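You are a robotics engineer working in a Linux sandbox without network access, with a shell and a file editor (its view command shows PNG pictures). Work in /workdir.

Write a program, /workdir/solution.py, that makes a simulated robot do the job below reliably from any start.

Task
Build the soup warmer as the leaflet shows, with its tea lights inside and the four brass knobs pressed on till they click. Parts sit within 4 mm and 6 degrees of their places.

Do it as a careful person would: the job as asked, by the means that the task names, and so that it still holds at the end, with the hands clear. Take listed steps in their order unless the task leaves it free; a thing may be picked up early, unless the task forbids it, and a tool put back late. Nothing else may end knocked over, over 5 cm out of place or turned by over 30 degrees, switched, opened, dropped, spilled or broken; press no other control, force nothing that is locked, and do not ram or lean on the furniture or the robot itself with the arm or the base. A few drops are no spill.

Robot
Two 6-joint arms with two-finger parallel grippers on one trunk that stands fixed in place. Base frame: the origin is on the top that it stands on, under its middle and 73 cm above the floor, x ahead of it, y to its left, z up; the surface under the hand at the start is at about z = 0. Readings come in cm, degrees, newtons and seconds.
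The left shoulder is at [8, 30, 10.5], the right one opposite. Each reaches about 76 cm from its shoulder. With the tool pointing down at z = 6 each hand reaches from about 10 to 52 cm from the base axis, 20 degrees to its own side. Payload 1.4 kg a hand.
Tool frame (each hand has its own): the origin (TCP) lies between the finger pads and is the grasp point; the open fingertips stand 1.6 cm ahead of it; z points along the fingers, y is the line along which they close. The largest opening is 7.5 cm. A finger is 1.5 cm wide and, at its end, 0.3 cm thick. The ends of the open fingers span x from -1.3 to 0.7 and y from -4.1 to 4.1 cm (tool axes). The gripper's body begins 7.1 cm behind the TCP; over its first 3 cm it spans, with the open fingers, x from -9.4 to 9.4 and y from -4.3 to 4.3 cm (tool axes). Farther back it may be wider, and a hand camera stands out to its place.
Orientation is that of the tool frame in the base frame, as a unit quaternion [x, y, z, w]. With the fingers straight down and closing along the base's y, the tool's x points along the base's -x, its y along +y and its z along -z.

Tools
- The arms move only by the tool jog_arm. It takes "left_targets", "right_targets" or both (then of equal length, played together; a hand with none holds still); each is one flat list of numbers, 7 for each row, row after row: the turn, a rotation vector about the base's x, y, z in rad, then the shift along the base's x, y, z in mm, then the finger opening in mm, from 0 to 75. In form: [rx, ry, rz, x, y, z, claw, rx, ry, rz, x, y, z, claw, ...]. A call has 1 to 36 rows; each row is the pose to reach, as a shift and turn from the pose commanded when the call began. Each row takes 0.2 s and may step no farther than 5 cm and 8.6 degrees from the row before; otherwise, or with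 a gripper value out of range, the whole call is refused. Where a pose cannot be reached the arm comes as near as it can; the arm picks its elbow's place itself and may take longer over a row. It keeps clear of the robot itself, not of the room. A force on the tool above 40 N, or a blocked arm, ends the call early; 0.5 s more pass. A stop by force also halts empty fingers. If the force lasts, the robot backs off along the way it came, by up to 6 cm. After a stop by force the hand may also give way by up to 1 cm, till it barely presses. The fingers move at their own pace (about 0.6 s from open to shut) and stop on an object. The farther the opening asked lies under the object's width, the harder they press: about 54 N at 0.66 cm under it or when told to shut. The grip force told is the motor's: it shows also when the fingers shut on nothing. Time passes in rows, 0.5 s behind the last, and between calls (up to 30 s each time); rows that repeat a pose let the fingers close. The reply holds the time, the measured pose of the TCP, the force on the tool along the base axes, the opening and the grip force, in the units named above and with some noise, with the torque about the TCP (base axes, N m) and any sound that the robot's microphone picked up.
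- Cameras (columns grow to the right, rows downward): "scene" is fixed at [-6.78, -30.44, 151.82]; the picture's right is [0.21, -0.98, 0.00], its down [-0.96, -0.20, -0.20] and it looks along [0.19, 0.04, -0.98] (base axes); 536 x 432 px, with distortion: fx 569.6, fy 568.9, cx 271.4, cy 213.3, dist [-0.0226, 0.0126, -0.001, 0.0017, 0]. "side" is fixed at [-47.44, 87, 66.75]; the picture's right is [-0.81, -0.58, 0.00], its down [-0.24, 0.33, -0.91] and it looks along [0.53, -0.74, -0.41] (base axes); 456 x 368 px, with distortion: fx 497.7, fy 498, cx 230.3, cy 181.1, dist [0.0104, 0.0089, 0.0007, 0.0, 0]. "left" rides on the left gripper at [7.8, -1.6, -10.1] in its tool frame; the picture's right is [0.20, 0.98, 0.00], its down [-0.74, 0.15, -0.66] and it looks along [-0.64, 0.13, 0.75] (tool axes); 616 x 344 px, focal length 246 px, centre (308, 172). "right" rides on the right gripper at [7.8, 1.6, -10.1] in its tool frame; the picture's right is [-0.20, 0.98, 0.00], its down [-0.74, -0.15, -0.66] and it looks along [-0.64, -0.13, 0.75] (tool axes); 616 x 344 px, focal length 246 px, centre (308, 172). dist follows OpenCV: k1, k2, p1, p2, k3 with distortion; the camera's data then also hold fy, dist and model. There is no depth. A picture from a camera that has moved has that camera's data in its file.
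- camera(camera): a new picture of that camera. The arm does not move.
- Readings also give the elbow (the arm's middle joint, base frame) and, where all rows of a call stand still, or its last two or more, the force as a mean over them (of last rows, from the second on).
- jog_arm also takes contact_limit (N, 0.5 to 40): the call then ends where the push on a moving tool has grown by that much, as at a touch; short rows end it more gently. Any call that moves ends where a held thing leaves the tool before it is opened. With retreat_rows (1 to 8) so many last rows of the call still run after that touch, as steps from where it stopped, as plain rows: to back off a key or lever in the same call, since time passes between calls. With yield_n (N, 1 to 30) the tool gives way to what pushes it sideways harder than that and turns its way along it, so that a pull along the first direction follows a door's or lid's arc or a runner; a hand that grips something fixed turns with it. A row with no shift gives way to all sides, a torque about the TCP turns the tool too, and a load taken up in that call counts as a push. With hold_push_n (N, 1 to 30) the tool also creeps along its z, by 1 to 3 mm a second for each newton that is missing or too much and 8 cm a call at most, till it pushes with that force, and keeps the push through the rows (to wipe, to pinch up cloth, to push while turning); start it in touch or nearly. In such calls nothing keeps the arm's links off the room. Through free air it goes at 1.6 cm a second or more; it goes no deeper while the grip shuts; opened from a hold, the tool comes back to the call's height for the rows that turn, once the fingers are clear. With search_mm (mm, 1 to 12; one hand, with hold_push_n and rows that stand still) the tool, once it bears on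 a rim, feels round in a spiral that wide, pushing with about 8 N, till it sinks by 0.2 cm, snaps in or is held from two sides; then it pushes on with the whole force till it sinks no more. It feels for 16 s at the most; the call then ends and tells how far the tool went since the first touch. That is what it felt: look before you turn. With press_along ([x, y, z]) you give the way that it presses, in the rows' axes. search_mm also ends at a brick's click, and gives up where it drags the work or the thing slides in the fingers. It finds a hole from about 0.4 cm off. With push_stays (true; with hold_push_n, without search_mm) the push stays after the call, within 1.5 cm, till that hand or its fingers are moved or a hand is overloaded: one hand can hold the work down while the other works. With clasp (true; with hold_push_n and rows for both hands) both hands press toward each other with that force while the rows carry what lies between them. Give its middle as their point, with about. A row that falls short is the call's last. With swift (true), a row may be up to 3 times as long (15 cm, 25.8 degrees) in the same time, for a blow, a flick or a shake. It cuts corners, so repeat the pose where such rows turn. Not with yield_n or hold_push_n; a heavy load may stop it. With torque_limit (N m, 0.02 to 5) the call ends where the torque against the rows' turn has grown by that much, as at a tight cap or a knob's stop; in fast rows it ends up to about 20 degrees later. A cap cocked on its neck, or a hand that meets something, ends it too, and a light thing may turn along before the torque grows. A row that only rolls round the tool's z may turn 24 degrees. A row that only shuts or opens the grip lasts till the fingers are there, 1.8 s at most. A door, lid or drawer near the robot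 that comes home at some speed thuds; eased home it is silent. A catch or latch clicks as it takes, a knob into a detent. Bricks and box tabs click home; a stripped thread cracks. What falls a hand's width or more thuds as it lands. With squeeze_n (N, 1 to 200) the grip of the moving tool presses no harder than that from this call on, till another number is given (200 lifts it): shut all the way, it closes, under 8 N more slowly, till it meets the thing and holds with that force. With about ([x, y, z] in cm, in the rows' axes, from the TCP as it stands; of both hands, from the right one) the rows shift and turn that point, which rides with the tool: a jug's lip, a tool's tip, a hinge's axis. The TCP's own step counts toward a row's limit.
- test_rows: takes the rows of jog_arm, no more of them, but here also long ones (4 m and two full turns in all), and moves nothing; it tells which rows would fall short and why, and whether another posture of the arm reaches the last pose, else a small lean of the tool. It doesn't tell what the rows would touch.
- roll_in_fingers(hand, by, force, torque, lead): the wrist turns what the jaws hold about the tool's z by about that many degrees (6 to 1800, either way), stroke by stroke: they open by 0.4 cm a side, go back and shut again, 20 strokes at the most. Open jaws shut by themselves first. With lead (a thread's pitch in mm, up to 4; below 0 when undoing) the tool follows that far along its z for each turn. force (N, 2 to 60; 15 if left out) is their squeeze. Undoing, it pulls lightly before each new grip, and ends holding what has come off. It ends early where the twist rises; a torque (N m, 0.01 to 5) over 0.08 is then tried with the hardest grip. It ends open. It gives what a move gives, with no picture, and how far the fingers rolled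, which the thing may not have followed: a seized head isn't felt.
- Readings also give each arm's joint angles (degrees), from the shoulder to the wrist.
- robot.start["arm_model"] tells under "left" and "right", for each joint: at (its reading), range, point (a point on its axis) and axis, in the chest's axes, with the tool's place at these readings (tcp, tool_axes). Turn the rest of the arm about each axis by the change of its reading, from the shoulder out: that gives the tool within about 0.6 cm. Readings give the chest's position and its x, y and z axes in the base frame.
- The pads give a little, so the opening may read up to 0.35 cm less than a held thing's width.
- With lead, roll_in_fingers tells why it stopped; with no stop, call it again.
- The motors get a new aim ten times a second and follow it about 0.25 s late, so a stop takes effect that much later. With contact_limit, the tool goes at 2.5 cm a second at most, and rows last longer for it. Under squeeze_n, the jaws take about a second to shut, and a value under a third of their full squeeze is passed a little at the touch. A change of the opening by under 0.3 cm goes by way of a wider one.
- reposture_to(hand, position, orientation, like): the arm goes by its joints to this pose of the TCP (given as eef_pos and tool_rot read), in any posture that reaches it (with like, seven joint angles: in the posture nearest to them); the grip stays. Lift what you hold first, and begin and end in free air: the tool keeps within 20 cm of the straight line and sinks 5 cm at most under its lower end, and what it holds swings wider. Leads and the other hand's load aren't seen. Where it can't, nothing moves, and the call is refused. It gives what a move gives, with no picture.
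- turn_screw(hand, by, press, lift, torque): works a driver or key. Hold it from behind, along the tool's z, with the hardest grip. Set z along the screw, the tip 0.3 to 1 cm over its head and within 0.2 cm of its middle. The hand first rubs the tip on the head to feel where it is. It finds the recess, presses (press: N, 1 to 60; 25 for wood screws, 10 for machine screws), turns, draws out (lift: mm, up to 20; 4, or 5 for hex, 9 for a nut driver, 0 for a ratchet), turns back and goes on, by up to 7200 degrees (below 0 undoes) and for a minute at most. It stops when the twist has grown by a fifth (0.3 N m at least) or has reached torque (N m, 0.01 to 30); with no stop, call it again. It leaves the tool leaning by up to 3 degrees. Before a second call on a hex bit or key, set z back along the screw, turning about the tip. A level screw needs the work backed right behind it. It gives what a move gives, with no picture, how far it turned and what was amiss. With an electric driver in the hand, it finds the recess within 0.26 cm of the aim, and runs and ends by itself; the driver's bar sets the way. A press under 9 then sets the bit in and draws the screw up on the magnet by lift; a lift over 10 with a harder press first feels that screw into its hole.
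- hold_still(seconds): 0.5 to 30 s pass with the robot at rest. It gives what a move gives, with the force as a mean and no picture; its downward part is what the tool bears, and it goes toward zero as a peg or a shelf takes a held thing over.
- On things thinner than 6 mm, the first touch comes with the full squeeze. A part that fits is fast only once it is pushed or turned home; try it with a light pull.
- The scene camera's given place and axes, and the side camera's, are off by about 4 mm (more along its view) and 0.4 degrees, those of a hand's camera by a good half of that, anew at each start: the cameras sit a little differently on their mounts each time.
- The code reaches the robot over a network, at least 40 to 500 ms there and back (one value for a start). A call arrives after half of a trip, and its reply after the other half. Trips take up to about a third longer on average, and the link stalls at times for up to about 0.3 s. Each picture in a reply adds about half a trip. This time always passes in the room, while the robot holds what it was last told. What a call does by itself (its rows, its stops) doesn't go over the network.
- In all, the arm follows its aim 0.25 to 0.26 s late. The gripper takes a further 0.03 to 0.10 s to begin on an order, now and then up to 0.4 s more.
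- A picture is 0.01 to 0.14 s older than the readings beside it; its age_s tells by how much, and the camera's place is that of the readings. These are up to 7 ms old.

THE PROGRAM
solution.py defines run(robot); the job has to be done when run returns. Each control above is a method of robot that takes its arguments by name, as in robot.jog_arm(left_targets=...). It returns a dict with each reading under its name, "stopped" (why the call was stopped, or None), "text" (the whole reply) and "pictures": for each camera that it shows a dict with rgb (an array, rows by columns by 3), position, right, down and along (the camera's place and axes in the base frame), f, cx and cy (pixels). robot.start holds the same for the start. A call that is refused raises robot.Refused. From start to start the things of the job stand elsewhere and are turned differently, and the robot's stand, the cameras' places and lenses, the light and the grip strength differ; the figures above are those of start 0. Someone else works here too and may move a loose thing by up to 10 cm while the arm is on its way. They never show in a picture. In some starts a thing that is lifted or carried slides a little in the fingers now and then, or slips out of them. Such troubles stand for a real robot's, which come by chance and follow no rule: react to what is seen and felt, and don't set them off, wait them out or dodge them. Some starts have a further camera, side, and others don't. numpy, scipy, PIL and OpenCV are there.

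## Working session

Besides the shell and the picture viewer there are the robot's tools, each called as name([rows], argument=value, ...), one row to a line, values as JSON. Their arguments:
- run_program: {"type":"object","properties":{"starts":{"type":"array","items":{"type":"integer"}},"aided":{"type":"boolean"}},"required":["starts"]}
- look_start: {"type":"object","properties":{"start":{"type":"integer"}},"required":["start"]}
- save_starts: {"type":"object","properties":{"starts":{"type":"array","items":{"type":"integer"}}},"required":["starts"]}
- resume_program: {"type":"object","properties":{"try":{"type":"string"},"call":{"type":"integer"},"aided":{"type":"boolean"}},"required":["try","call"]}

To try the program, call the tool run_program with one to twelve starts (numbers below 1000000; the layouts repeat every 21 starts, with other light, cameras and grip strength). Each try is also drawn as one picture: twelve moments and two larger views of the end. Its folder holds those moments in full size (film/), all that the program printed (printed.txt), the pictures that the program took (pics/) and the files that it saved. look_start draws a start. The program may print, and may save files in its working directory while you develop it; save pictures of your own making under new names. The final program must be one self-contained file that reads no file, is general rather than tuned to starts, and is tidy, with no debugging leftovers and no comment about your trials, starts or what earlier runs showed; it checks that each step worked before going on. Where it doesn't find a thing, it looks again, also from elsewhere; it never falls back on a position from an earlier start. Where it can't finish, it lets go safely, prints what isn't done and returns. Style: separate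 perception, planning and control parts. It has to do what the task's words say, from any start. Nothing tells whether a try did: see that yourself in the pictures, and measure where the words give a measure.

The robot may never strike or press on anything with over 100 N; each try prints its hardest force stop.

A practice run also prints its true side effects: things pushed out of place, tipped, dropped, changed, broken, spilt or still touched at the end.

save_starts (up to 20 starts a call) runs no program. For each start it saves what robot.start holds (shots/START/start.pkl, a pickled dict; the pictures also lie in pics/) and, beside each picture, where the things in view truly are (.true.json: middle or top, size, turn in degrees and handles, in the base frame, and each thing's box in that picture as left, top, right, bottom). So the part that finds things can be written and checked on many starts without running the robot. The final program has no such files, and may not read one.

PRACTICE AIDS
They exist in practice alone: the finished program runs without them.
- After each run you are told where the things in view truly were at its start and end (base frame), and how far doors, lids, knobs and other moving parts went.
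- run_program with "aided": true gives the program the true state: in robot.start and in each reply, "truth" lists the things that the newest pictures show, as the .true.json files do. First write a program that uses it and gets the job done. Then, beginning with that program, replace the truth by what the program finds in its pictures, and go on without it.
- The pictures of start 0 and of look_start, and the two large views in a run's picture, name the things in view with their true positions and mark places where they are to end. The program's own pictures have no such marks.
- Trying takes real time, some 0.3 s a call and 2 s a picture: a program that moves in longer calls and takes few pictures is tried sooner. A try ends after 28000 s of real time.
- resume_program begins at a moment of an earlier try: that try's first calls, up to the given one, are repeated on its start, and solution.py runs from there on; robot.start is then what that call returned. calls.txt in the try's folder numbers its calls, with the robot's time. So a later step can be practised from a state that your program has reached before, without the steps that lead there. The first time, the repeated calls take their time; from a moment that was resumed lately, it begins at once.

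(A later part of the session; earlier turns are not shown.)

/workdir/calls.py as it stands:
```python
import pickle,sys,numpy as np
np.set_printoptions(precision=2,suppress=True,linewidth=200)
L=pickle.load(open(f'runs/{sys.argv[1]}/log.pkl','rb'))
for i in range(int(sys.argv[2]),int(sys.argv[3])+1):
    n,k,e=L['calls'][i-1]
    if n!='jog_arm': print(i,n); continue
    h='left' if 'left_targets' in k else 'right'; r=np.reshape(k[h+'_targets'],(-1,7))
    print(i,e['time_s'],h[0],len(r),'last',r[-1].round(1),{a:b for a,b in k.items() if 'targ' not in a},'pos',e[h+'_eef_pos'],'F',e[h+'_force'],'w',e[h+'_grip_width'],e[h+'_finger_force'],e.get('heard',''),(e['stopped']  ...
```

```bash
cd /workdir; wc -l src/*.py; cat src/80_job.py
```

```text
   137 src/10_geometry.py
   189 src/20_shapes.py
   184 src/25_parts.py
   148 src/30_views.py
   326 src/40_survey.py
   235 src/50_kinematics.py
   361 src/60_planning.py
   160 src/70_control.py
   532 src/80_job.py
  2272 total
# =====================================================================================
# THE JOB: moving the arms in turn
# =====================================================================================

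class Crew:
    """The two arms, of which one works while the other rests, and the views from their cameras."""

    def __init__(self, robot):
        chest = np.array(robot.start["chest position"])
        self.limbs = {hand: Limb(hand, Chain(robot.start["arm_model"][hand], chest)) for hand in HANDS}
        self.arms = {hand: Arm(robot, limb) for hand, limb in self.limbs.items()}
        self.world = World([limb.chain.foot for limb in self.limbs.values()])
        self.robot, self.planner, self.active = robot, Planner(self.limbs, self.world), None

    def hands_by_distance(self, place):
        return sorted(HANDS, key=lambda hand: norm(self.limbs[hand].chain.foot - place))

    def rest(self):
        arm = self.active
        if arm:
            self.travel(arm, self.planner.rests[arm.hand], hand_balls(arm.hand, arm.opening))
        self.active = None

    def take_up(self, hand):
        """Gives the hand's arm, with the other one put to rest."""
        if self.active is not self.arms[hand]:
            self.rest()
        self.active = self.arms[hand]
        return self.active

    def route(self, arm, goal, balls, onward):
        """A free way to a posture, from which the robot says that it can go on to the onward postures."""
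        for _ in range(4 if np.isfinite([goal, *onward]).all() else 0):
            route = self.planner.path(arm.hand, arm.joints, goal, balls)
            refused = goal if route is None else arm.first_refused([*route, *onward])
            if refused is None:
                return route
            self.planner.barred[arm.hand].append(refused)
            if min(norm((refused - posture) * Planner.PACE) for posture in (goal, *onward)) < 5:
                break
        raise NoWay(f"the {arm.hand} arm cannot get to a place")

    def travel(self, arm, goal, balls, onward=()):
        for posture in self.route(arm, goal, balls, onward):
            arm.sweep(posture)
        if not norm(arm.tool[:3, 3] - arm.limb.tool(goal)[:3, 3]) < 2.5:
            self.planner.barred[arm.hand].append(goal)
            raise Trouble(f"the {arm.hand} arm did not get to a place")

    def mask_arms(self, view, border, own_hand=None):
        for hand, arm in self.arms.items():
            balls = hand_balls(hand, arm.width)
            centres, radii = body_balls(arm.limb, arm.joints[None], balls)
            shown = slice(len(balls), len(balls) + 6) if hand == own_hand else slice(None)
            view.cover_balls(centres[0, shown], radii[shown] + border)
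        return view

    def look(self, arm):
        picture = self.robot.camera(camera=arm.hand)["pictures"][arm.hand]
        view = hand_view(picture, arm.hand, arm.width)
        view.frame = arm.limb.tool(arm.limb.chain.posture(view.frame @ inverse(MOUNTS[arm.hand]))) @ arm.limb.mount
        return self.mask_arms(view, 0.5, arm.hand)

    def overview(self):
        return self.mask_arms(View(self.robot.camera(camera="scene")["pictures"]["scene"]), 1.5)

    def tour(self, hand, target, ranges, marks, count, without=None):
        """Takes the hand's camera to that many different viewpoints in turn, and yields the views."""
        costs, postures, eyes = self.planner.viewpoints(hand, target, ranges, marks, without)
        costs += self.planner.random.uniform(0, 0.3, len(costs))
        for _ in range(count + 4 if len(costs) else 0):
            arm = self.take_up(hand)
            arm.opening = 7.5
            best = np.argmin(costs + np.linalg.norm((postures - arm.joints) * Planner.PACE, axis=1) / 60)
            novelty = np.linalg.norm(unit(eyes - target) - unit(eyes[best] - target), axis=1)
            costs = costs + 4 * np.exp(-(novelty / 0.5) ** 2)
            try:
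                self.travel(arm, postures[best], hand_balls(hand, 7.5))
            except NoWay:
                continue
            yield self.look(arm)
            count -= 1
            if not count:
                return

    def close_views(self, hand, thing, count):
        """Yields views of a part from close by."""
        kind = thing.kind
        marks = carry(thing.frame, [kind.shape.high * (x, y, 1) * (0.7 if kind.round else 1) for x, y in CORNERS])
        return self.tour(hand, thing.frame[:3, 3], (6, 9, 13) if kind.round else (13, 17, 21), marks, count, thing)


# =====================================================================================
# THE JOB: finding out where things are
# =====================================================================================

class Scout:
    """Moves the cameras about to learn where things are."""

    def __init__(self, crew):
        self.crew, self.world, self.chart = crew, crew.world, Chart(crew.world)
        self.lookouts, self.surveyed_base = None, None

    def survey(self):
        """Folds the arms away and maps the table from above."""
        crew, world, views = self.crew, self.world, [self.crew.overview()]
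        for arm in crew.arms.values():
            arm.sweep(arm.joints - (0, 15 * DEG, 0, 0, 0, 0))
        for swivel in (0, 35, -35, -75, 60):
            for hand, arm in crew.arms.items():
                arm.sweep(crew.planner.swung(hand, FOLDED, swivel))
            views.append(crew.overview())
            world.base = self.surveyed_base = find_base(views)
            if world.base is not None and find_stock(views, world):
                break
        else:
            raise Trouble("the base, the grate or the tiles were not found")
        for hand, arm in crew.arms.items():
            crew.planner.rests[hand] = crew.planner.swung(hand, RESTING, -75)
            arm.sweep(crew.planner.rests[hand])
        for view in views + [crew.overview()]:
            self.chart.add(view, 0.5)

    def calibrate(self, hand):
        """Lets an arm learn its errors from sightings of the base."""
        world, limb, limbs, views = self.world, self.crew.limbs[hand], list(self.crew.limbs.values()), []
        for view in self.crew.tour(hand, self.surveyed_base[:3, 3] + UP * 5, (14, 18, 23), np.zeros((0, 3)), 9):
            found = catch_base(view, world)
            if found.support > 0.68:
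                views.append((view, limb.solve(view.frame @ inverse(limb.mount))[0]))
                limb.note_base(views[-1][1], view.frame, found)
                world.base = calibrate(limbs, self.surveyed_base)
            if len(views) == 6:
                break
        if len(views) < 3:
            raise Trouble(f"the {hand} camera did not find the base")
        fingers = fit_fingers([view for view, _ in views], hand, self.crew.arms[hand].width)
        if fingers.support > 0.6:
            limb.note_fingers(fingers)
            world.base = calibrate(limbs, self.surveyed_base)
        for view, joints in views[::2]:
            view.frame = limb.tool(joints) @ limb.mount
            self.chart.add(view, 0.4)
        self.chart.add(self.crew.overview(), 0.3)
        limb.calibrated = True

    def examine(self, thing, hand):
        """Fits a part's pose in two views from close by, or finds that it is not there."""
        kind, world = thing.kind, self.world
        views = list(self.crew.close_views(hand, thing, 2)) or list(self.crew.close_views(other_hand(hand), thing, 2))
        if not views:
            return self.chart.reject(thing)
        world.boards = [refit_board(board, views, world) for board in world.boards]
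        found = (fit_round if kind.round else fit_level)(thing, views, world)
        if found.support > 0.5 and found.count > 60:
            level = thing.frame[2, 3]
            if kind.round:
                leaning = 8 * DEG < tilt_of(found.frame) % (90 * DEG) < 82 * DEG
                grounded = resting(kind, found.frame[:3, 3], found.frame[:3, :3], world)
                level = (found.frame if leaning else grounded)[2, 3]
            thing.lifts[hand] = found.frame[2, 3] - level
            thing.frame = shifted(found.frame, -UP * thing.lifts[hand])
        else:
            if thing.examined or not self.lookouts:
                self.miss(thing.frame[:3, 3])
            self.chart.reject(thing)
        for view in views:
            self.chart.add(view, 0.6)

    def confirm(self, kind, index, seat, hand):
        """Enters a part as seated if a view shows it so, or else as lying loose."""
        crew, thing = self.crew, Thing(kind, self.world.base @ seat)
        for view in itertools.chain([crew.look(crew.take_up(hand))], crew.close_views(hand, thing, 3)):
            if shows_seated(view, self.world, kind, seat):
                self.world.seated[kind, index] = seat
                return self.chart.list_spots()
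        self.enter(kind, thing.frame, hand)

    def enter(self, kind, frame, hand):
        """Enters a part where it should have come to rest, and looks whether it has."""
        self.world.loose.append(Thing(kind, frame, {hand: 0}))
        self.examine(self.world.loose[-1], hand)

    def find_base_anew(self):
        self.crew.rest()
        found = find_base([self.crew.overview()])
        if found is not None:
            self.world.base = min(found @ GRATES.spins, key=lambda frame: norm(gap(self.world.base, frame)[3:]))

    def miss(self, place):
        self.chart.miss(place)
        self.lookouts = None

    def look_round(self):
        """Yields views of the table: from above, then from the hands where they are needed most."""
        crew = self.crew
        crew.rest()
        yield crew.overview()
        target = np.zeros(3)
        for _ in range(20):
            target = self.chart.blind_spot(target)
            marks = target + circle(6) * 4 + UP
            tours = (crew.tour(hand, target, (20, 14, 9), marks, 1) for hand in crew.hands_by_distance(target))
            yield from itertools.islice(itertools.chain.from_iterable(tours), 1)

    def search(self, kind):
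        """Looks round until something of this kind shows up; with every view, fainter signs count."""
        self.lookouts = self.lookouts or self.look_round()
        for view in self.lookouts:
            self.chart.lenience = min(self.chart.lenience + 0.015, 0.35)
            self.chart.add(view, 0.85)
            grate = find_grate([view]) if kind is GRATES else None
            if grate is not None:
                self.world.loose.append(Thing(kind, grate))
            if any(not thing.examined for thing in self.world.of_kind(kind)):
                return
        self.lookouts = None
        self.chart.pardon(kind)
        raise Trouble(f"no {kind.name} was found")


# =====================================================================================
# THE JOB: handling the parts
# =====================================================================================

@dataclass
class Load:
    """A part in a hand, its pose in the tool's frame, and the move that it is on."""

    arm: Arm
    held: np.ndarray
    move: Move
    place: np.ndarray         # where it is first looked for if it slips out
    seat: np.ndarray = None   # in the base's frame, once the part is over it
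    base: np.ndarray = None   # as the last view showed it

    @property
    def kind(self):
        return self.move.kind

    @property
    def balls(self):
        return np.vstack([hand_balls(self.arm.hand, self.kind.width), held_balls(self.kind.shape, self.held)])

    @property
    def gripped(self):
        return abs(self.arm.width + 0.1 - self.kind.width) < min(0.4, self.kind.width / 2)

    def frame(self, view):
        return view.frame @ inverse(self.arm.limb.mount) @ self.held


class Builder:
    """Brings the parts to their seats one by one."""

    def __init__(self, robot):
        self.crew = Crew(robot)
        self.world, self.planner, self.scout = self.crew.world, self.crew.planner, Scout(self.crew)
        self.load, self.base_lost = None, False

    def pick(self, move):
        thing, kind, arm = move.thing, move.kind, self.crew.take_up(move.hand)
        arm.fingers(kind.opening)
        guess = shifted(move.pick, UP * thing.lifts[arm.hand])
        hover = raised(guess @ move.grip, HOVER)
        balls = hand_balls(arm.hand, kind.opening)
        self.crew.travel(arm, arm.limb.solve(hover)[0], balls, arm.limb.solve(guess @ move.grip))
        arm.settle(hover, 0.3)
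        found = refit_part(thing, guess, self.crew.look(arm), self.world)
        if found.support < 0.35 and found.count > 12:
            return self.scout.examine(thing, arm.hand)
        grasp = found.frame @ move.grip
        arm.settle(raised(grasp, HOVER - 0.5), 0.15)
        arm.glide(raised(grasp, 0.2))
        arm.settle(grasp, 0.08, 3)
        if norm(arm.step_to(grasp)[:3]) > 0.55:
            self.planner.barred[arm.hand].append(arm.joints)
            arm.rise(HOVER)
            return self.scout.examine(thing, arm.hand)
        arm.fingers(0, squeeze_n=kind.squeeze)
        slip = (inverse(arm.tool) @ grasp)[:3, 3] * (1, 0, 1)
        load = Load(arm, pose(slip) @ inverse(move.grip), move, move.pick)
        if not load.gripped:
            arm.fingers(kind.opening)
            arm.rise(HOVER)
            return self.scout.examine(thing, arm.hand)
        self.load = load
        self.scout.chart.forget(thing)
        arm.rise(HOVER + 0.5)
        self.refit_load(self.crew.look(arm))

    def refit_load(self, view):
        load = self.load
        if not load.gripped:
            raise Trouble(f"a {load.kind.name} slipped out of the fingers")
        load.held = fit_held(load.kind.shape, load.held, view, view.frame @ inverse(load.arm.limb.mount), self.world)

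    def sight_load(self):
        """Refits the load in the hand and the base under it; gives the base's pose and the load's on the base.

        One poor view of the base is bridged by the view before it.
        """
        load, world = self.load, self.world
        view = self.crew.look(load.arm)
        self.refit_load(view)
        part = load.frame(view)
        over_pin = [(KNOB, world.base @ load.seat)] if load.kind is KNOBS else []
        shown = refit_base(view, world, over_pin + [(load.kind.shape, part)])
        base, load.base = load.base if shown is None else shown, shown
        if base is None:
            self.base_lost = True
            self.planner.barred[load.arm.hand].append(load.arm.joints)
            raise Trouble("the base is not where it was")
        place = sighted_seat(view, world, base, load.kind, load.move.index, part) if load.kind.socket else None
        if place is not None:
            load.seat = pose(place, load.seat[:3, :3])
        return base, inverse(base) @ part

    def over_seat(self, base, height, offset=(0, 0)):
        """The tool pose that holds the load at a height over its seat."""
        load = self.load
        return poised(load.arm.limb, load.kind, base @ load.seat @ pose((*offset, 0)), inverse(load.held), height)[0]

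    def line_up(self, base, height, offset):
        """Steers the load by sight to a height over its seat; gives the base's pose as last seen."""
        for _ in range(3):
            aim = self.over_seat(base, height + 0.1, offset)
            self.load.arm.settle(aim, 0.1)
            base, part = self.sight_load()
            note("over", gap(shifted(self.load.seat, UP * height), part))
            if norm(gap(aim, self.over_seat(base, height + 0.1, offset))[:3]) < 0.15:
                break
        self.load.arm.settle(self.over_seat(base, height, offset), 0.06, 8)
        return base

    def lower(self, base, offset):
        """Lowers the load past its gates and into its seat; gives the miss if it sticks, else None."""
        load = self.load
        arm, kind, last = load.arm, load.kind, load.kind.gates[-1]
        stages = [(gate, 0.7) for gate in kind.gates]
        stages += [(last, 2.2)] * (last.height > 2.2) + [(last, 9)] * (last.height - 0.55 > kind.drop)
        for gate, depth in stages:
            height, entering = max(gate.height - depth, kind.drop - 0.15), depth < 1
            if entering:
                base = self.line_up(base, gate.height + (0.3 if gate is last else 0.6), offset)
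            aim = self.over_seat(base, height, offset * entering)
            arm.glide(aim, 0.3 if entering else 0.7)
            shortfall = -arm.step_to(aim)[2]
            if entering and shortfall > 0.35:
                note("wriggle", round(shortfall, 2))
                arm.wriggle(aim, 0.4 if offset.any() else 0.25)
            elif shortfall > 0.2:
                arm.glide(aim, 0.3)
            if arm.clicked and kind is KNOBS:
                break
            base, part = self.sight_load()
            part = inverse(load.seat) @ part
            note("in", gap(pose(), part), round(height, 2), round(foot_heights(kind, part).max(), 2), offset)
            highest = min(max(height, 0) + max(0.6, last.height / 4), gate.height - 0.2)
            astray = (carry(part, UP * kind.shape.low[2])[:2] - offset / 2) / np.maximum(gate.capture, 0.55)
            if foot_heights(kind, part).max() > highest or norm(astray) > 1:
                eye = (part @ inverse(load.held) @ arm.limb.mount)[:3, 3]
                return Miss(offset, part[:3, 3], unit(part[:3, 3] - eye), gate)
        return None

    def click_on(self):
        """Presses a knob down on its pin; tells whether it clicked."""
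        arm = self.load.arm
        for force in (20, 28):
            if not arm.clicked:
                arm.press(force)
        return arm.clicked

    def seat_for_load(self, seats):
        """The one of these poses on the base that the load is best put in, as it is held now."""
        load, self.planner.daring = self.load, 0.5
        costs, places = self.planner.seatings(load.arm.hand, load.kind, seats, inverse(load.held)[None])
        if not np.isfinite(costs[0]):
            raise Trouble(f"a {load.kind.name} cannot be seated as it is held")
        return places[0]

    def insert(self):
        """Tries the load in its seat, learning from each miss; tells whether it went home."""
        load, misses, offset, patience = self.load, [], np.zeros(2), 9
        arm, kind = load.arm, load.kind
        while patience > 0:
            base = self.sight_load()[0]
            self.seat_for_load((self.world.base @ load.seat)[None])
            miss = self.lower(base, offset)
            if miss is None and (kind is not KNOBS or self.click_on()):
                return True
            arm.relax()
            arm.settle(self.over_seat(base, kind.hover, miss.place[:2] if miss else offset), 0.3)
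            patience -= 1 if miss else 5
            if miss:
                misses.append(miss)
                offset = next_aim(misses) - np.clip(miss.place[:2] - offset, -0.2, 0.2) / 2
        return False

    def seat(self, index):
        load, world = self.load, self.world
        arm, kind = load.arm, load.kind
        place = self.seat_for_load(world.seat(kind, index) @ kind.spins)
        goal, hover = (poised(arm.limb, kind, place, inverse(load.held), height)[0] for height in (0, kind.hover))
        self.crew.travel(arm, arm.limb.solve(hover)[0], load.balls, arm.limb.solve(goal))
        load.seat, arm.clicked = inverse(world.base) @ place, False
        arm.settle(hover, 0.3)
        if not self.insert():
            self.planner.barred[arm.hand].append(arm.joints)
            raise Trouble(f"a {kind.name} does not go into its seat")
        self.let_go(kind.width + 0.8)
        self.scout.confirm(kind, index, load.seat, arm.hand)

    def let_go(self, opening):
        arm, self.load = self.load.arm, None
        arm.fingers(opening)
        arm.rise(HOVER + 0.5)

    def set_down(self, place):
        load = self.load
        arm, kind, goal = load.arm, load.kind, self.planner.landing(load.move, place, inverse(load.held))
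        load.place, load.seat = place, None
        self.crew.travel(arm, arm.limb.solve(raised(goal, HOVER))[0], load.balls)
        arm.settle(raised(goal, 1), 0.15)
        arm.touch_down(goal)
        self.let_go(kind.opening)
        self.scout.enter(load.move.thing.kind, place, arm.hand)

    def advance(self, kind):
        """Does the next thing that brings a part of this kind nearer to one of its empty seats."""
        things, indices = self.world.of_kind(kind), self.world.empty_seats(kind)
        unknown = [thing for thing in things if not thing.examined]
        move = self.planner.next_move(things, indices) if things else None
        if move is None and unknown:
            self.scout.examine(unknown[0], self.crew.hands_by_distance(unknown[0].frame[:3, 3])[0])
        elif move is None and len(things) < len(indices):
            self.scout.search(kind)
        elif move is None:
            self.planner.barred = {hand: [] for hand in HANDS}
            for thing in things:
                self.scout.examine(thing, self.crew.hands_by_distance(thing.frame[:3, 3])[0])
            raise Trouble(f"a {kind.name} lies where it cannot be gripped")
        elif move.hand not in move.thing.lifts:
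            self.scout.examine(move.thing, move.hand)
        else:
            self.pick(move)
            if self.load and move.index is None:
                self.set_down(move.place)
            elif self.load:
                self.seat(move.index)

    def recover(self):
        """After a setback: backs off, and puts back what is held or looks what has become of it."""
        arm, load = self.crew.active, self.load
        if arm and "blocked" in str(arm.reading["stopped"]):
            self.planner.barred[arm.hand].append(arm.joints)
        if load and load.gripped:
            arm.rise(max(HOVER, load.kind.entry + 1))
            self.set_down(self.planner.refuge(load.move, inverse(load.held)))
        elif load:
            self.let_go(load.kind.width + 0.8)
            self.scout.miss(arm.tool[:3, 3])
            if load.seat is None:
                self.scout.enter(load.move.thing.kind, load.place, arm.hand)
            elif load.kind is not KNOBS:
                self.scout.confirm(load.kind, load.move.index, load.seat, arm.hand)
        elif arm:
            arm.rise(HOVER)
        if self.base_lost:
            self.base_lost = False
            self.scout.find_base_anew()

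    def next_step(self, kind):
        for hand, limb in self.crew.limbs.items():
            if not limb.calibrated:
                return self.scout.calibrate(hand)
        self.advance(kind)

    def fill(self, kind):
        """Seats all parts of a kind, or gives up after too many setbacks."""
        setbacks, upset = 0, False
        self.scout.lookouts, self.scout.chart.lenience = None, 0
        for _ in range(45 * len(kind.seats)):
            if not self.world.empty_seats(kind):
                return
            try:
                if upset:
                    self.recover()
                else:
                    self.next_step(kind)
                upset = False
            except NoWay:
                upset = self.load is not None
            except SETBACKS:
                upset, setbacks = True, setbacks + 1
                if setbacks > 8:
                    raise
        raise Trouble(f"a {kind.name} took too many tries")

    def build(self):
        self.scout.survey()
        for kind in BUILD_ORDER:
            self.fill(kind)

    def leave_here(self):
        """Lowers the load straight down until it touches something, and lets go of it."""
        arm, kind = self.load.arm, self.load.kind
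        height = kind.shape.bottom(arm.tool @ self.load.held)
        arm.slide(np.r_[-UP * height, 0, 0, 0], may_stop=True, contact_limit=15)
        self.let_go(kind.opening)

    def stand_down(self):
        """Sets down what may still be held, and takes the hands away."""
        for way_out in (self.recover, self.recover, self.leave_here):
            if self.load:
                with contextlib.suppress(*SETBACKS):
                    way_out()
        for _ in range(3):
            with contextlib.suppress(*SETBACKS):
                return self.crew.rest()
        print("An arm could not be folded away.")


def run(robot):
    builder = Builder(robot)
    try:
        builder.build()
    except SETBACKS as trouble:
        counts = {kind.name: len(builder.world.empty_seats(kind)) for kind in BUILD_ORDER}
        missing = ", ".join(f"{count} x {name}" for name, count in counts.items() if count)
        print(f"Not done, because {trouble}. Still to be fitted: {missing}.")
    builder.stand_down()
```

```bash
cd /workdir; python3 calls.py 033_start116 436 468; cat src/70_control.py
```

```text
436 test_rows
437 612.6 r 14 last [ -0.1  -0.3  -1.4  -3.1  58.1 -12.8  75. ] {} pos [36.82, -30.68, 15.25] F [0.9, -0.5, -0.1] w 7.51 0.0  
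438 camera
439 614.7 r 1 last [ 0.  0.  0.  0.  0.  0. 22.] {} pos [36.84, -30.7, 15.27] F [-0.7, -0.4, 0.4] w 2.17 0.1  
440 test_rows
441 617.3 r 9 last [  0.5   0.1  -0.5  21.5 -13.  -69.3  22. ] {} pos [38.96, -31.89, 8.63] F [-2.7, 1.5, -1.4] w 2.17 0.2  
442 camera
443 618.4 r 1 last [ 0.   0.  -0.  -0.7 -0.9 -8.1 22. ] {} pos [38.95, -31.98, 7.94] F [-0.1, 0.7, 1.0] w 2.17 0.1  
444 619.9 r 4 last [  0.    0.   -0.   -0.6   0.1 -29.2  22. ] {} pos [38.69, -31.99, 4.86] F [0.5, 0.6, -0.7] w 2.17 0.1  
445 620.7 r 1 last [ 0.  -0.   0.   2.   0.2 -0.4 22. ] {} pos [38.9, -31.92, 4.86] F [0.2, 0.4, -0.1] w 2.17 0.1  
446 621.7 r 1 last [0. 0. 0. 0. 0. 0. 0.] {'squeeze_n': 200} pos [38.89, -31.9, 4.85] F [1.2, 1.3, 0.5] w 0.44 59.0  
447 623.4 r 5 last [ 0.   0.   0.  -0.1 -0.1 40.1  0. ] {} pos [38.82, -32.02, 8.22] F [-1.1, 1.0, -1.5] w 0.38 58.6  
448 camera
449 test_rows
450 629.5 r 22 last [ -0.5  -1.2   2.1 -26.4 306.2 268.8   0. ] {} pos [36.25, -1.48, 34.23] F [1.6, -0.2, -1.7] w 0.38 59.2  
451 632.6 r 12 last [  -1.     0.3    0.6  -17.   -74.8 -174.3    0. ] {} pos [34.49, -8.68, 18.07] F [0.9, 0.7, 0.1] w 0.38 59.6  
452 633.4 r 1 last [ -0.1   0.   -0.    0.6  -2.8 -12.7   0. ] {} pos [34.65, -9.12, 16.9] F [3.0, 2.9, 1.8] w 0.38 59.0  
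453 camera
454 test_rows
455 639.0 r 22 last [  1.    0.2  -2.2  32.7 -72.8 165.    0. ] {} pos [37.82, -16.33, 32.65] F [-1.1, 0.1, -5.5] w 0.38 58.9  
456 641.8 r 11 last [  -0.1    0.7   -0.7   10.8 -159.2 -220.7    0. ] {} pos [39.07, -32.19, 11.53] F [1.1, -0.4, 1.1] w 0.38 58.9  
457 643.2 r 4 last [  0.    0.   -0.   -1.4  -0.6 -34.5   0. ] {} pos [38.89, -32.31, 9.06] F [0.3, 0.8, 7.5] w 0.38 58.9  
458 644.1 r 1 last [ 0.   0.   0.  -0.4  0.6  8.5  0. ] {} pos [38.89, -32.16, 9.1] F [-5.5, 0.7, -1.1] w 0.38 59.0  
459 646.0 r 8 last [  0.    0.   -0.    0.5  -0.8 -20.2   0. ] {'contact_limit': 15} pos [38.64, -32.15, 9.08] F [3.7, -1.1, 2.0] w 0.38 58.8  stopped in row 7 (right hand): the force on the to
460 647.0 r 1 last [ 0.  0.  0.  0.  0.  0. 22.] {} pos [38.73, -32.17, 9.02] F [-0.6, -0.3, -0.6] w 2.21 0.1  
461 648.6 r 5 last [ 0.   0.  -0.  -0.3 -0.1 40.  22. ] {} pos [38.94, -32.34, 12.82] F [-1.3, 0.6, -1.2] w 2.21 0.1  
462 test_rows
463 651.5 r 10 last [ -0.3  -0.1   0.9 -18.1 -17.2  35.3  75. ] {} pos [37.03, -34.08, 16.45] F [-1.2, -0.3, -0.5] w 7.5 0.1  
464 camera
465 test_rows
466 655.2 r 14 last [  0.   -0.3   1.4 -23.3 -51.3 -11.7  75. ] {} pos [34.8, -39.15, 15.29] F [0.4, 0.3, -0.9] w 7.5 0.0  
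467 camera
468 test_rows
# =====================================================================================
# CONTROL: one arm's moves, corrected by its readings
# =====================================================================================

class Trouble(Exception):
    """A step did not go as planned."""


class NoWay(Trouble):
    """A move was found to be impossible before it began."""


SETBACKS = (Trouble, ValueError, IndexError, cv2.error)   # the last three come of a fit or a plan with no solution


def ramp(rows):
    """Shares of a way that gather speed at first and lose it at last, no step being over 1 / rows."""
    count = max(1, math.ceil(rows)) + 2
    speeds = np.minimum(np.minimum(np.arange(count), np.arange(count)[::-1]) + 1, 3)
    return np.cumsum(speeds) / speeds.sum()


class Arm:
    """Takes true tool poses and joint angles; "told" poses are those that the motors report."""

    ROW_SHIFT, ROW_TURN = 3.5, 7.5 * DEG
    FRICTION = 18   # newtons that the force reading may show with nothing touched

    def __init__(self, robot, limb):
        self.robot, self.limb, self.hand = robot, limb, limb.hand
        self.reading, self.opening, self.clicked = robot.start, 7.5, False
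        self.lead = np.zeros(3)   # of the commanded place over the told one

    def read(self, name):
        return self.reading[f"{self.hand}_{name}"]

    @property
    def told(self):
        return pose(self.read("eef_pos"), Rotation.from_quat(self.read("tool_rot")).as_matrix())

    @property
    def joints(self):
        return self.limb.chain.posture(self.told)

    @property
    def tool(self):
        return self.limb.tool(self.joints)

    @property
    def width(self):
        return self.read("grip_width")

    def targets(self, steps):
        rows = [np.r_[step[3:], 10 * step[:3], 10 * self.opening] for step in steps]
        return {f"{self.hand}_targets": np.ravel(rows).tolist()}

    def jog(self, steps, may_stop=False, **options):
        """Plays steps from where the tool is."""
        aim = self.told[:3, 3] + self.lead + steps[-1][:3]
        try:
            self.reading = self.robot.jog_arm(**self.targets(steps), **options)
        except self.robot.Refused as refusal:
            raise Trouble(f"a move of the {self.hand} arm was refused") from refusal
        self.lead = (aim - self.told[:3, 3]) * (not self.reading["stopped"] and "hold_push_n" not in options)
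        self.clicked |= any(sound in str(self.reading.get("heard")) for sound in ("snap", "click"))
        if self.reading["stopped"] and not may_stop:
            raise Trouble(f"the {self.hand} arm {self.reading['stopped']}")

    def first_refused(self, route):
        """The first posture along a route in which the robot says that it would meet itself, or None."""
        legs = [self.joints, *route]
        postures = np.vstack([np.linspace(a, b, 1 + 36 // len(route))[1:] for a, b in zip(legs, legs[1:])])
        steps = [gap(self.told, tool) for tool in self.limb.chain.forward(postures)[0]]
        try:
            reply = self.robot.test_rows(**self.targets(steps))
        except self.robot.Refused:
            return None
        row = re.search(r"\(row (\d+): the arm would meet", reply["text"])
        return postures[int(row[1]) - 1] if row else None

    def step_to(self, tool):
        joints = self.limb.solve(tool)
        if self.limb.chain.margin(joints)[0] < -DEG:
            raise Trouble("a pose is out of reach")
        return gap(self.told, self.limb.chain.forward(joints)[0][0])

    def sweep(self, goal):
        """Runs the joints straight to a posture."""
        for _ in range(4):
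            start, told = self.joints, self.told
            tools = self.limb.chain.forward(np.linspace(start, goal, 9))[0]
            steps = np.array([gap(a, b) for a, b in zip(tools, tools[1:])])
            rows = 8 * max(np.linalg.norm(steps[:, :3], axis=1).max() / self.ROW_SHIFT,
                           np.linalg.norm(steps[:, 3:], axis=1).max() / self.ROW_TURN)
            share = min(1, 22 / max(rows, 1))
            tools = self.limb.chain.forward(start + ramp(rows * share)[:, None] * share * (goal - start))[0]
            self.jog([gap(told, tool) for tool in tools])
            self.lead = np.clip(self.lead, -0.4, (0.4, 0.4, 1.5))
            if share == 1:
                break

    def slide(self, step, pace=2.0, **options):
        """Moves the tool by a step in a straight line, at pace cm a row."""
        rows = max(norm(step[:3]) / pace, norm(step[3:]) / self.ROW_TURN)
        self.jog(ramp(min(rows, 34))[:, None] * step if rows > 1 else [step], **options)

    def glide(self, tool, pace=2.0, **options):
        self.slide(self.step_to(tool), pace, **options)

    def wriggle(self, tool, radius):
        """Moves the tool to a pose in small circles, so that a part that rests on a rim finds its way in."""
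        shares = np.linspace(0, 1, 19)[1:, None]
        circling = radius * np.sin(math.pi * shares) * np.tile(circle(9), (2, 1))
        self.jog(np.minimum(4 * shares, 1) * self.step_to(tool) + np.pad(circling, ((0, 0), (0, 3))))

    def relax(self):
        """Takes the command back to the tool if something holds the tool back; tells whether it had to."""
        strain = self.lead * (1, 1, self.lead[2] < 0)
        if norm(strain) > 1:
            self.slide(np.r_[-0.8 * strain, 0, 0, 0])
        return norm(strain) > 1

    def settle(self, tool, tolerance=0.06, tries=4):
        """Works the tool onto a pose against the joints' friction and sag, but not against what blocks it."""
        last = np.zeros(6)
        for _ in range(tries):
            step = self.step_to(tool)
            if max(norm(step[:3] * (1, 1, 0.5)), 8 * norm(step[3:])) < tolerance:
                break
            last = step * (0.6 if step[:3] @ last[:3] < 0 else 1)
            self.slide(last)
            if self.relax() or norm(self.read("force")) > self.FRICTION:
                break

    def touch_down(self, tool):
        """Eases the tool down onto a pose, or as far as a firm touch."""
        for _ in range(2):
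            self.glide(tool, 0.4, may_stop=True, contact_limit=15)
            if self.reading["stopped"] or norm(self.step_to(tool)[:3]) < 0.2:
                break

    def rise(self, height):
        """Lifts the tool by that much, or as far as the arm can; a part that it leaves behind may halt it once."""
        tools = raised(np.array([self.tool] * 4), height * np.array([[1], [0.75], [0.5], [0.25]]))
        for tool in tools[self.limb.chain.margin(self.limb.solve(tools)) > 0][:1]:
            self.glide(tool, may_stop=True)
            if self.reading["stopped"]:
                self.glide(tool)

    def fingers(self, opening, **options):
        self.opening = opening
        self.jog([np.zeros(6)], may_stop=True, **options)

    def press(self, force):
        """Pushes straight down for a moment, and eases off."""
        for push in (force, 2):
            self.jog([np.zeros(6)] * 10, may_stop=True, hold_push_n=push, press_along=[0, 0, -1])
        self.slide(np.r_[UP * 0.2, 0, 0, 0], may_stop=True)
```

```bash
cd /workdir; cat src/60_planning.py
```

```text
# =====================================================================================
# PLANNING: clearance, paths, viewpoints and grasps
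# =====================================================================================

# One hand's taking a thing to a seat (index) or to a free spot (no index); the kind says how the thing is held.
Move = namedtuple("Move", "cost hand thing kind grip pick place index")
# Where a part was aimed, where it stuck, the line of sight to it, all in its seat's frame, and the gate that it met.
Miss = namedtuple("Miss", "aim place sight gate")

HOVER = 3.5
FOLDED, RESTING = np.radians([0, -35, 115, 80, 90, 0]), np.radians([0, -20, 100, 85, 90, 0])
SWIVEL = np.eye(6)[0] * DEG


def ball_gaps(centres, radii, others, other_radii):
    distances = np.linalg.norm(centres[:, :, None] - others[..., None, :, :], axis=-1)
    return (distances - radii[:, None] - other_radii).min((1, 2))


def rise(tools):
    """The way up that lies in the plane of the fingers."""
    closing = tools[..., :3, 1]
    return unit(UP - closing * closing[..., 2:])


def raised(tools, height):
    tools = np.array(tools)
    tools[..., :3, 3] += rise(tools) * height
    return tools


def lifted(frames, tool_grips):
    """Tool poses along the way by which a part is lifted from frames."""
    return [raised(frames @ tool_grips, height) for height in (0, HOVER / 2, HOVER + 0.5)]


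def poised(limb, kind, seats, tool_grips, height):
    """Tool poses that hold a part at a height over seats; it leans toward the arm if the wrist is short of bend."""
    feet, up = np.reshape(seats, (-1, 4, 4)) @ pose(UP * (height + kind.shape.low[2])), pose(-UP * kind.shape.low[2])
    leans = np.tile(np.eye(4), (len(feet), 1, 1))
    if kind.lean and height > 0:
        bends = np.nan_to_num(limb.solve(feet @ up @ tool_grips)[:, 3], nan=math.pi)
        shortfall = bends - limb.chain.limits[3, 1] + 6 * DEG
        sides = np.sign(((feet[:, :3, 3] - limb.chain.foot) * feet[:, :3, 1]).sum(1))
        leans[:, :3, :3] = axis_turns(0, sides * np.clip(shortfall, 0, kind.lean * height))
    return feet @ leans @ up @ tool_grips


def next_aim(misses):
    """The offset from a seat at which a part most likely goes in, after these misses.

    A part that seemed higher than the gate on which it stood was misjudged along the line of sight.
    """
    grid, biases = np.mgrid[-15:16, -15:16].reshape(2, -1).T * 0.04, []
    belief, way = np.ones(len(grid)), unit(misses[0].sight[:2])
    for aim, place, sight, gate in misses:
        aimed, stuck = (np.exp(-(((grid - tried) / gate.capture) ** 2).sum(1)) for tried in (aim, place[:2]))
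        belief *= 1 - np.maximum(0.6 * aimed, 0.8 * stuck)
        excess = place[2] - gate.height
        biases.append(sight[:2] * sight[2] / (sight[2] ** 2 + 0.15) * np.clip(excess, -0.3, 0.3) * (abs(excess) < 0.45))
    errors = (grid - np.mean(biases, 0)) @ np.transpose([way / 0.2, np.array([-way[1], way[0]]) / 0.13])
    return grid[(belief / (4 + (errors ** 2).sum(1)) ** 2).argmax()]


class Planner:
    """Plans for one arm at a time, while the other one rests."""

    FAR = 3.0
    PACE = np.array([35, 35, 25, 20, 20, 12])

    def __init__(self, limbs, world):
        self.limbs, self.world = limbs, world
        self.random = np.random.default_rng(0)
        self.barred = {hand: [] for hand in HANDS}
        self.trails = {hand: [] for hand in HANDS}
        self.rests = {hand: FOLDED for hand in HANDS}
        self.daring = 0   # by how much the hand may brush past things
        self.leeway = 0   # by how much more it may close in on the robot, whose own check then has the last word

    def swung(self, hand, posture, swivel):
        """The posture swung inward by that many degrees, or as far as there is room."""
        postures = posture + np.outer(np.linspace(0, swivel, 16), SWIVEL)
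        rooms = self.clearance(hand, postures, hand_balls(hand, 7.5))
        return postures[max(0, np.cumprod(rooms > min(2, rooms[0] - 0.2)).sum() - 1)]

    def self_clearance(self, hand, centres, radii):
        """How far an arm is from meeting the robot itself, given its balls in each of some postures."""
        count, other = len(radii) - len(LINK_RADII), self.limbs[other_hand(hand)]
        least = ball_gaps(centres[:, :count], radii[:count], centres[:, count:count + 6], radii[count:count + 6]) - 0.5
        least = np.minimum(least, np.linalg.norm(centres[:, count + 5, :2], axis=1) - 15.5)
        close = np.linalg.norm(centres[:, 0] - other.chain.foot, axis=1) < 45
        if close.any():
            resting, sizes = body_balls(other, self.rests[other.hand][None], hand_balls(other.hand, 7.5)[-38::3])
            gaps = ball_gaps(centres[close, ::-2], radii[::-2], resting[0], sizes)
            least[close] = np.minimum(least[close], gaps - 2.5)
        return least

    def bar_distances(self, hand, joints):
        """How far postures are from each of those in which the arm has refused to go or has got stuck."""
        return np.linalg.norm((joints[:, None] - np.reshape(self.barred[hand], (-1, 6))) * self.PACE, axis=2)

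    def clearance(self, hand, joints, balls, without=None):
        """The least distance of the arm from anything else, for each posture."""
        limb = self.limbs[hand]
        centres, radii = body_balls(limb, joints, balls)
        gaps = centres[..., 2] - radii
        low, high = centres.min((0, 1)), centres.max((0, 1))
        solids = [(shape, limb.stand @ frame, 0.5 - self.leeway) for shape, frame in self.world.body]
        for shape, frame, margin in solids + [(*solid, 0) for solid in self.world.obstacles(without)]:
            middle = frame[:3, 3]
            if norm(np.clip(middle, low, high) - middle) > shape.radius + 2 * self.FAR:
                continue
            local = carry(inverse(frame), centres)
            near = np.maximum(shape.low - local, local - shape.high).max(2) - radii < self.FAR
            if shape is ARM_FOOT:
                near[:, len(balls):] = False
            sizes = np.broadcast_to(radii, near.shape)[near]
            gaps[near] = np.minimum(gaps[near], shape.distance(local[near]) - sizes - margin)
        return np.minimum(np.c_[gaps, self.self_clearance(hand, centres, radii) + self.leeway].min(1), self.FAR)

    def rate(self, hand, stages, balls, wanted=0.1, without=None):
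        """A cost for each of some ways, given as a stack of tool poses for each stage; endless for a closed way."""
        limb, costs = self.limbs[hand], np.zeros(len(stages[0]))
        for tools in stages:
            joints = limb.solve(tools)
            margin = limb.chain.margin(joints)
            costs[margin < (3 - 3 * self.daring) * DEG] = np.inf
            able = np.isfinite(costs)
            if not able.any():
                break
            joints, margin = joints[able], margin[able]
            bars = 0.5 * self.bar_distances(hand, joints) - 2.5
            room = np.c_[self.clearance(hand, joints, balls, without), bars].min(1)
            strain = 0.5 * (joints[:, 4] - 90 * DEG) ** 2 + 0.1 * joints[:, 5] ** 2 + 2 * np.exp(-margin / (6 * DEG))
            strain += np.exp((40 * DEG - joints[:, 2]) / (7 * DEG))
            strain += 2 * np.exp((wanted - np.maximum(room, -1)) / 0.4)
            costs[able] += np.where(room < wanted / 2 - self.daring, np.inf, strain) / len(stages)
        return costs

    def waypoints(self, hand, start, goal):
        """Postures by way of which the arm might go from start to goal; these two come first."""
        limb, nodes = self.limbs[hand], list(self.trails[hand])
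        for end in (start, goal):
            tool = limb.tool(end)
            inward = unit((limb.chain.foot - tool[:3, 3]) * (1, 1, 0))
            for up, back in ((3, 0), (6, 0), (11, 0), (2, 2), (4, 4), (8, 5), (13, 10), (8, -5)):
                nodes.append(limb.solve(shifted(tool, UP * up + inward * back))[0])
            for bend in ((-35, 115, 80), (-10, 95, 65), (10, 80, 55), (0, 70, 50)):
                nodes += [np.r_[end[0], np.radians(bend), 90 * DEG, roll] for roll in (0, end[5])]
        low, high = np.sort([start[0], goal[0]]) + (-0.3, 0.3)
        nodes += list(self.random.uniform(np.r_[low, np.radians([-35, 55, 30, 65, -90])],
                                          np.r_[high, np.radians([25, 120, 85, 115, 90])], (40, 6)))
        return np.vstack([start, goal, np.array(nodes)[limb.chain.margin(nodes) > 2 * DEG]])

    def path(self, hand, start, goal, balls):
        """Postures that lead from start to goal in straight runs of the joints, or None."""
        for room in (1.8, 0.8):
            route = self.thread(hand, self.waypoints(hand, start, goal), balls, room)
            if route is not None:
                self.trails[hand] = route
                return route[1:]
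        return None

    def thread(self, hand, nodes, balls, room):
        """The shortest way from the first node to the second that has this much room, or less only near its ends."""
        rooms = self.clearance(hand, nodes, balls)
        nodes = np.vstack([nodes[:2], nodes[2:][rooms[2:] > min(room - 0.3, *rooms[:2])]])
        lengths = np.linalg.norm((nodes[:, None] - nodes[None]) * self.PACE, axis=2)
        costs, checked = lengths + 4, set()
        berths = np.minimum(8, 0.9 * self.bar_distances(hand, nodes[:2]).min(0))

        def is_free(a, b):
            postures = np.linspace(nodes[a], nodes[b], 2 + int(lengths[a, b] / 1.2))
            runs = [np.linalg.norm((postures - nodes[end]) * self.PACE, axis=1) for end in (0, 1)]
            needed = np.minimum(room, np.minimum(rooms[0] + 0.12 * runs[0], rooms[1] + 0.12 * runs[1]) - 0.1)
            unbarred = (self.bar_distances(hand, postures) >= berths).all()
            return unbarred and (self.clearance(hand, postures, balls) >= needed).all()

        while len(checked) < 400:
            before = dijkstra(costs, indices=0, return_predecessors=True)[1]
            if before[1] < 0:
                break
            route = [1]
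            while route[0]:
                route.insert(0, before[route[0]])
            for a, b in zip(route, route[1:]):
                fresh = (a, b) not in checked
                checked.add((a, b))
                if fresh and not is_free(a, b):
                    costs[a, b] = costs[b, a] = np.inf
                    break
            else:
                return nodes[route]
        return None

    def viewpoints(self, hand, target, ranges, marks, without=None):
        """Postures whose camera looks at target past the open fingers: their costs, joints and camera places.

        The first of the ranges is the best. The cost grows with the share of the marks (points) that are hidden.
        """
        limb = self.limbs[hand]
        choices = np.array(list(itertools.product(np.arange(0, 360, 20), range(-45, 46, 15), ranges)))
        tools = np.array([pose(target, tool_rotation(heading * DEG, pitch * DEG)) @ pose((0.12 * (5 - way), 0, -way))
                          for heading, pitch, way in choices])
        costs = self.rate(hand, [tools], hand_balls(hand, 7.5), wanted=1.3)
        costs += 1.4 * abs(np.log(choices[:, 2] / ranges[0])) + ((choices[:, 1] - 3) / 40) ** 2
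        able = np.isfinite(costs)
        costs, tools = costs[able], tools[able]
        eyes = (tools @ limb.mount)[:, :3, 3]
        hidden = np.zeros((len(eyes), len(marks)), bool)
        for shape, frame in self.world.hiders(without):
            if norm(frame[:3, 3] - target) < shape.radius + 15:
                for i, mark in enumerate(carry(inverse(frame), marks)):
                    hidden[:, i] |= shape.hides(mark, carry(inverse(frame), eyes))
        return costs + (8 * hidden.mean(1) if len(marks) else 0), limb.solve(tools), eyes

    def placings(self, hand, frames, tool_grips, opening, stages, without=None):
        """For each grip the least cost of holding a part at one of the frames, and the frame that gives it.

        Stages makes the tool poses on the way there from stacks of frames and grips.
        """
        pairs = np.tile(frames, (len(tool_grips), 1, 1)), np.repeat(tool_grips, len(frames), 0)
        tools = pairs[0] @ pairs[1]
        costs = 2 * (1 + tools[:, 2, 2]) + 4 * tools[:, 2, 1] ** 2
        costs[(abs(tools[:, 2, 1]) > 0.55) | (tools[:, 2, 2] > -0.4)] = np.inf
        able = np.isfinite(costs)
        if able.any():
            ways = stages(pairs[0][able], pairs[1][able])
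            costs[able] += self.rate(hand, ways, hand_balls(hand, opening), without=without)
        costs = costs.reshape(len(tool_grips), -1)
        return costs.min(1), frames[costs.argmin(1)]

    def picks(self, hand, thing, kind):
        return self.placings(hand, thing.frame @ kind.spins, kind.grips, kind.opening, lifted, thing)

    def seatings(self, hand, kind, seats, tool_grips):
        def stages(*pairs):
            heights = kind.drop, (kind.drop + kind.entry) / 2, kind.hover
            return [poised(self.limbs[hand], kind, *pairs, height) for height in heights]

        costs, places = self.placings(hand, seats, tool_grips, kind.width + 0.8, stages)
        return costs + 25 * (1 + tool_grips[:, 2, 2]) ** 2, places

    def direct_moves(self, things, indices):
        """The ways in which one hand can take one of the things straight to one of these seats, best first."""
        kind, moves = things[0].kind, []
        leverage = 0.3 * np.linalg.norm(kind.grips[:, :2, 3], axis=1) + 2 * (kind.grips[:, 2] @ (0.2, 0, 1, 1))
        for hand in HANDS:
            picks = {thing: self.picks(hand, thing, kind) for thing in things}
            if not any(np.isfinite(costs).any() for costs, _ in picks.values()):
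                continue
            for index in indices:
                costs, places = self.seatings(hand, kind, self.world.seat(kind, index) @ kind.spins, kind.grips)
                for thing, (pick_costs, frames) in picks.items():
                    total = pick_costs + costs + leverage
                    total += 1.5 / max(np.isfinite(total).sum(), 1)
                    best = total.argmin()
                    if np.isfinite(total[best]):
                        grip, pick, place = kind.grips[best], frames[best], places[best]
                        moves.append(Move(total[best], hand, thing, kind, grip, pick, place, index))
        return sorted(moves, key=lambda move: move.cost)

    def free_spots(self, thing):
        """Level places with room all round to set the thing down, the handiest first."""
        spots = np.array([(x, y, 0) for x in range(12, 42, 3) for y in range(-57, 58, 3)], float)
        spots[:, 2] = self.world.ground(spots)
        radius = norm(thing.kind.shape.high[:2])
        spots = spots[self.world.on_table(spots, 10) & (spots[:, 2] < PLATE_TOP)]
        level = (self.world.ground(spots[:, None] + circle(8) * (radius + 1)) == spots[:, 2:]).all(1)
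        room = np.min([shape.distance(carry(inverse(frame), spots + UP * 1.5))
                       for shape, frame in self.world.hiders(thing)], axis=0) - radius
        reach = np.array([np.linalg.norm(spots - limb.chain.foot, axis=1) for limb in self.limbs.values()])
        costs = abs(reach - 27).min(0) / 8 + abs(spots[:, 1] - self.world.base[1, 3] / 2) / 12 - np.minimum(room, 8)
        chosen = []
        for i in np.argsort(costs):
            if level[i] and room[i] > 1.5 and all(norm(spots[i] - other) > 5 for other in chosen):
                chosen.append(spots[i])
        return chosen

    def settings(self, hand, thing, spot, lean, tool_grips, opening):
        """The costs and poses for letting go of a round thing just over a spot, its axis leaning that much."""
        attitude = pose(rotation=turn([0, lean, 0]))
        attitude[2, 3] = 0.15 - thing.kind.shape.bottom(attitude)
        return self.placings(hand, pose(spot) @ thing.kind.spins @ attitude, tool_grips, opening, lifted, thing)

    def set_downs(self, thing, leans):
        """Moves that put a round thing on a free spot, spot after spot. A cup in a tight place is held by its rim."""
        kind = CUPS_BY_RIM if thing.kind is CUPS and self.daring > 0.5 else thing.kind
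        if tilt_of(thing.frame) > 50 * DEG:
            kind = replace(thing.kind, grips=TURNING_GRIPS)
        picks = {hand: self.picks(hand, thing, kind) for hand in HANDS}
        for spot in self.free_spots(thing)[:30]:
            moves = []
            for (hand, (pick_costs, frames)), lean in itertools.product(picks.items(), leans):
                usable = np.isfinite(pick_costs)
                if usable.any():
                    tool_grips = kind.grips[usable]
                    costs, places = self.settings(hand, thing, spot, lean * DEG, tool_grips, kind.opening)
                    total = costs + pick_costs[usable] + abs(wrap(lean, 90)) / 10
                    best = total.argmin()
                    grip, pick, place = tool_grips[best], frames[usable][best], places[best]
                    moves.append(Move(total[best], hand, thing, kind, grip, pick, place, None))
            yield from sorted((move for move in moves if np.isfinite(move.cost)), key=lambda move: move.cost)[:1]

    def refuge(self, move, grip):
        """Where to set down a part whose move is given up: upright on a free spot if it is round, else where it lay."""
        for spot in self.free_spots(move.thing)[:10] if move.thing.kind.round else ():
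            costs, places = self.settings(move.hand, move.thing, spot, 0, grip[None], move.kind.opening)
            if np.isfinite(costs[0]):
                return places[0]
        return move.pick

    def landing(self, move, place, grip):
        """The tool pose that sets a part down at a place; one that has slipped is righted as far as the arm can."""
        planned, kind = place @ move.grip, move.kind
        tools = np.array([nudged(planned, share * gap(planned, place @ grip)) for share in (1, 0.5, 0)])
        for tool in tools:
            tool[2, 3] += kind.shape.bottom(place) - kind.shape.bottom(tool @ inverse(grip))
        balls = hand_balls(move.hand, kind.opening)
        costs = self.rate(move.hand, [tools, raised(tools, HOVER)], balls, without=move.thing)
        return next(iter(tools[np.isfinite(costs)]), tools[-1])

    def detour(self, thing, indices, may_lay=True):
        """A move that stands the thing where it can go on to a seat, or else lays it on its side on the way there."""
        turning = tilt_of(thing.frame) > 50 * DEG
        moves = []
        for move in itertools.islice(self.set_downs(thing, (0, -10, 10) if turning else (0,)), 8):
            for onward in self.direct_moves([Thing(thing.kind, pointed(move.place, UP))], indices)[:1]:
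                moves.append(move._replace(cost=move.cost + onward.cost))
            if moves and moves[-1].cost < move.cost + 3:
                break
        if moves:
            return min(moves, key=lambda move: move.cost)
        for move in self.set_downs(thing, (90, -90, 100, -100)) if turning and may_lay else ():
            lying = Thing(thing.kind, pointed(move.place, unit(move.place[:3, 2] * (1, 1, 0))))
            onward = self.detour(lying, indices, may_lay=False)
            if onward:
                return move._replace(cost=move.cost + onward.cost)
        return None

    def best_move(self, things, indices):
        moves = self.direct_moves(things, indices)
        if not things[0].kind.round:
            pairs = [(a.cost + b.cost, a) for a, b in itertools.combinations(moves, 2)
                     if a.thing is not b.thing and a.index != b.index]
            return min(pairs, key=lambda pair: pair[0])[1] if pairs else next(iter(moves), None)
        for thing in things if not moves or moves[0].cost > 3 else ():
            detour = self.detour(thing, indices)
            if detour:
                return detour if not moves or detour.cost < moves[0].cost - 0.3 else moves[0]
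        return next(iter(moves), None)

    def next_move(self, things, indices):
        """The best move toward filling one of these seats, if need be one that brushes past things; or None."""
        for self.daring, self.leeway in ((0, 0), (0.3, 0), (0.7, 0), (0.7, 1.5)):
            move = self.best_move(things, indices)
            if move:
                return move
        return None
```

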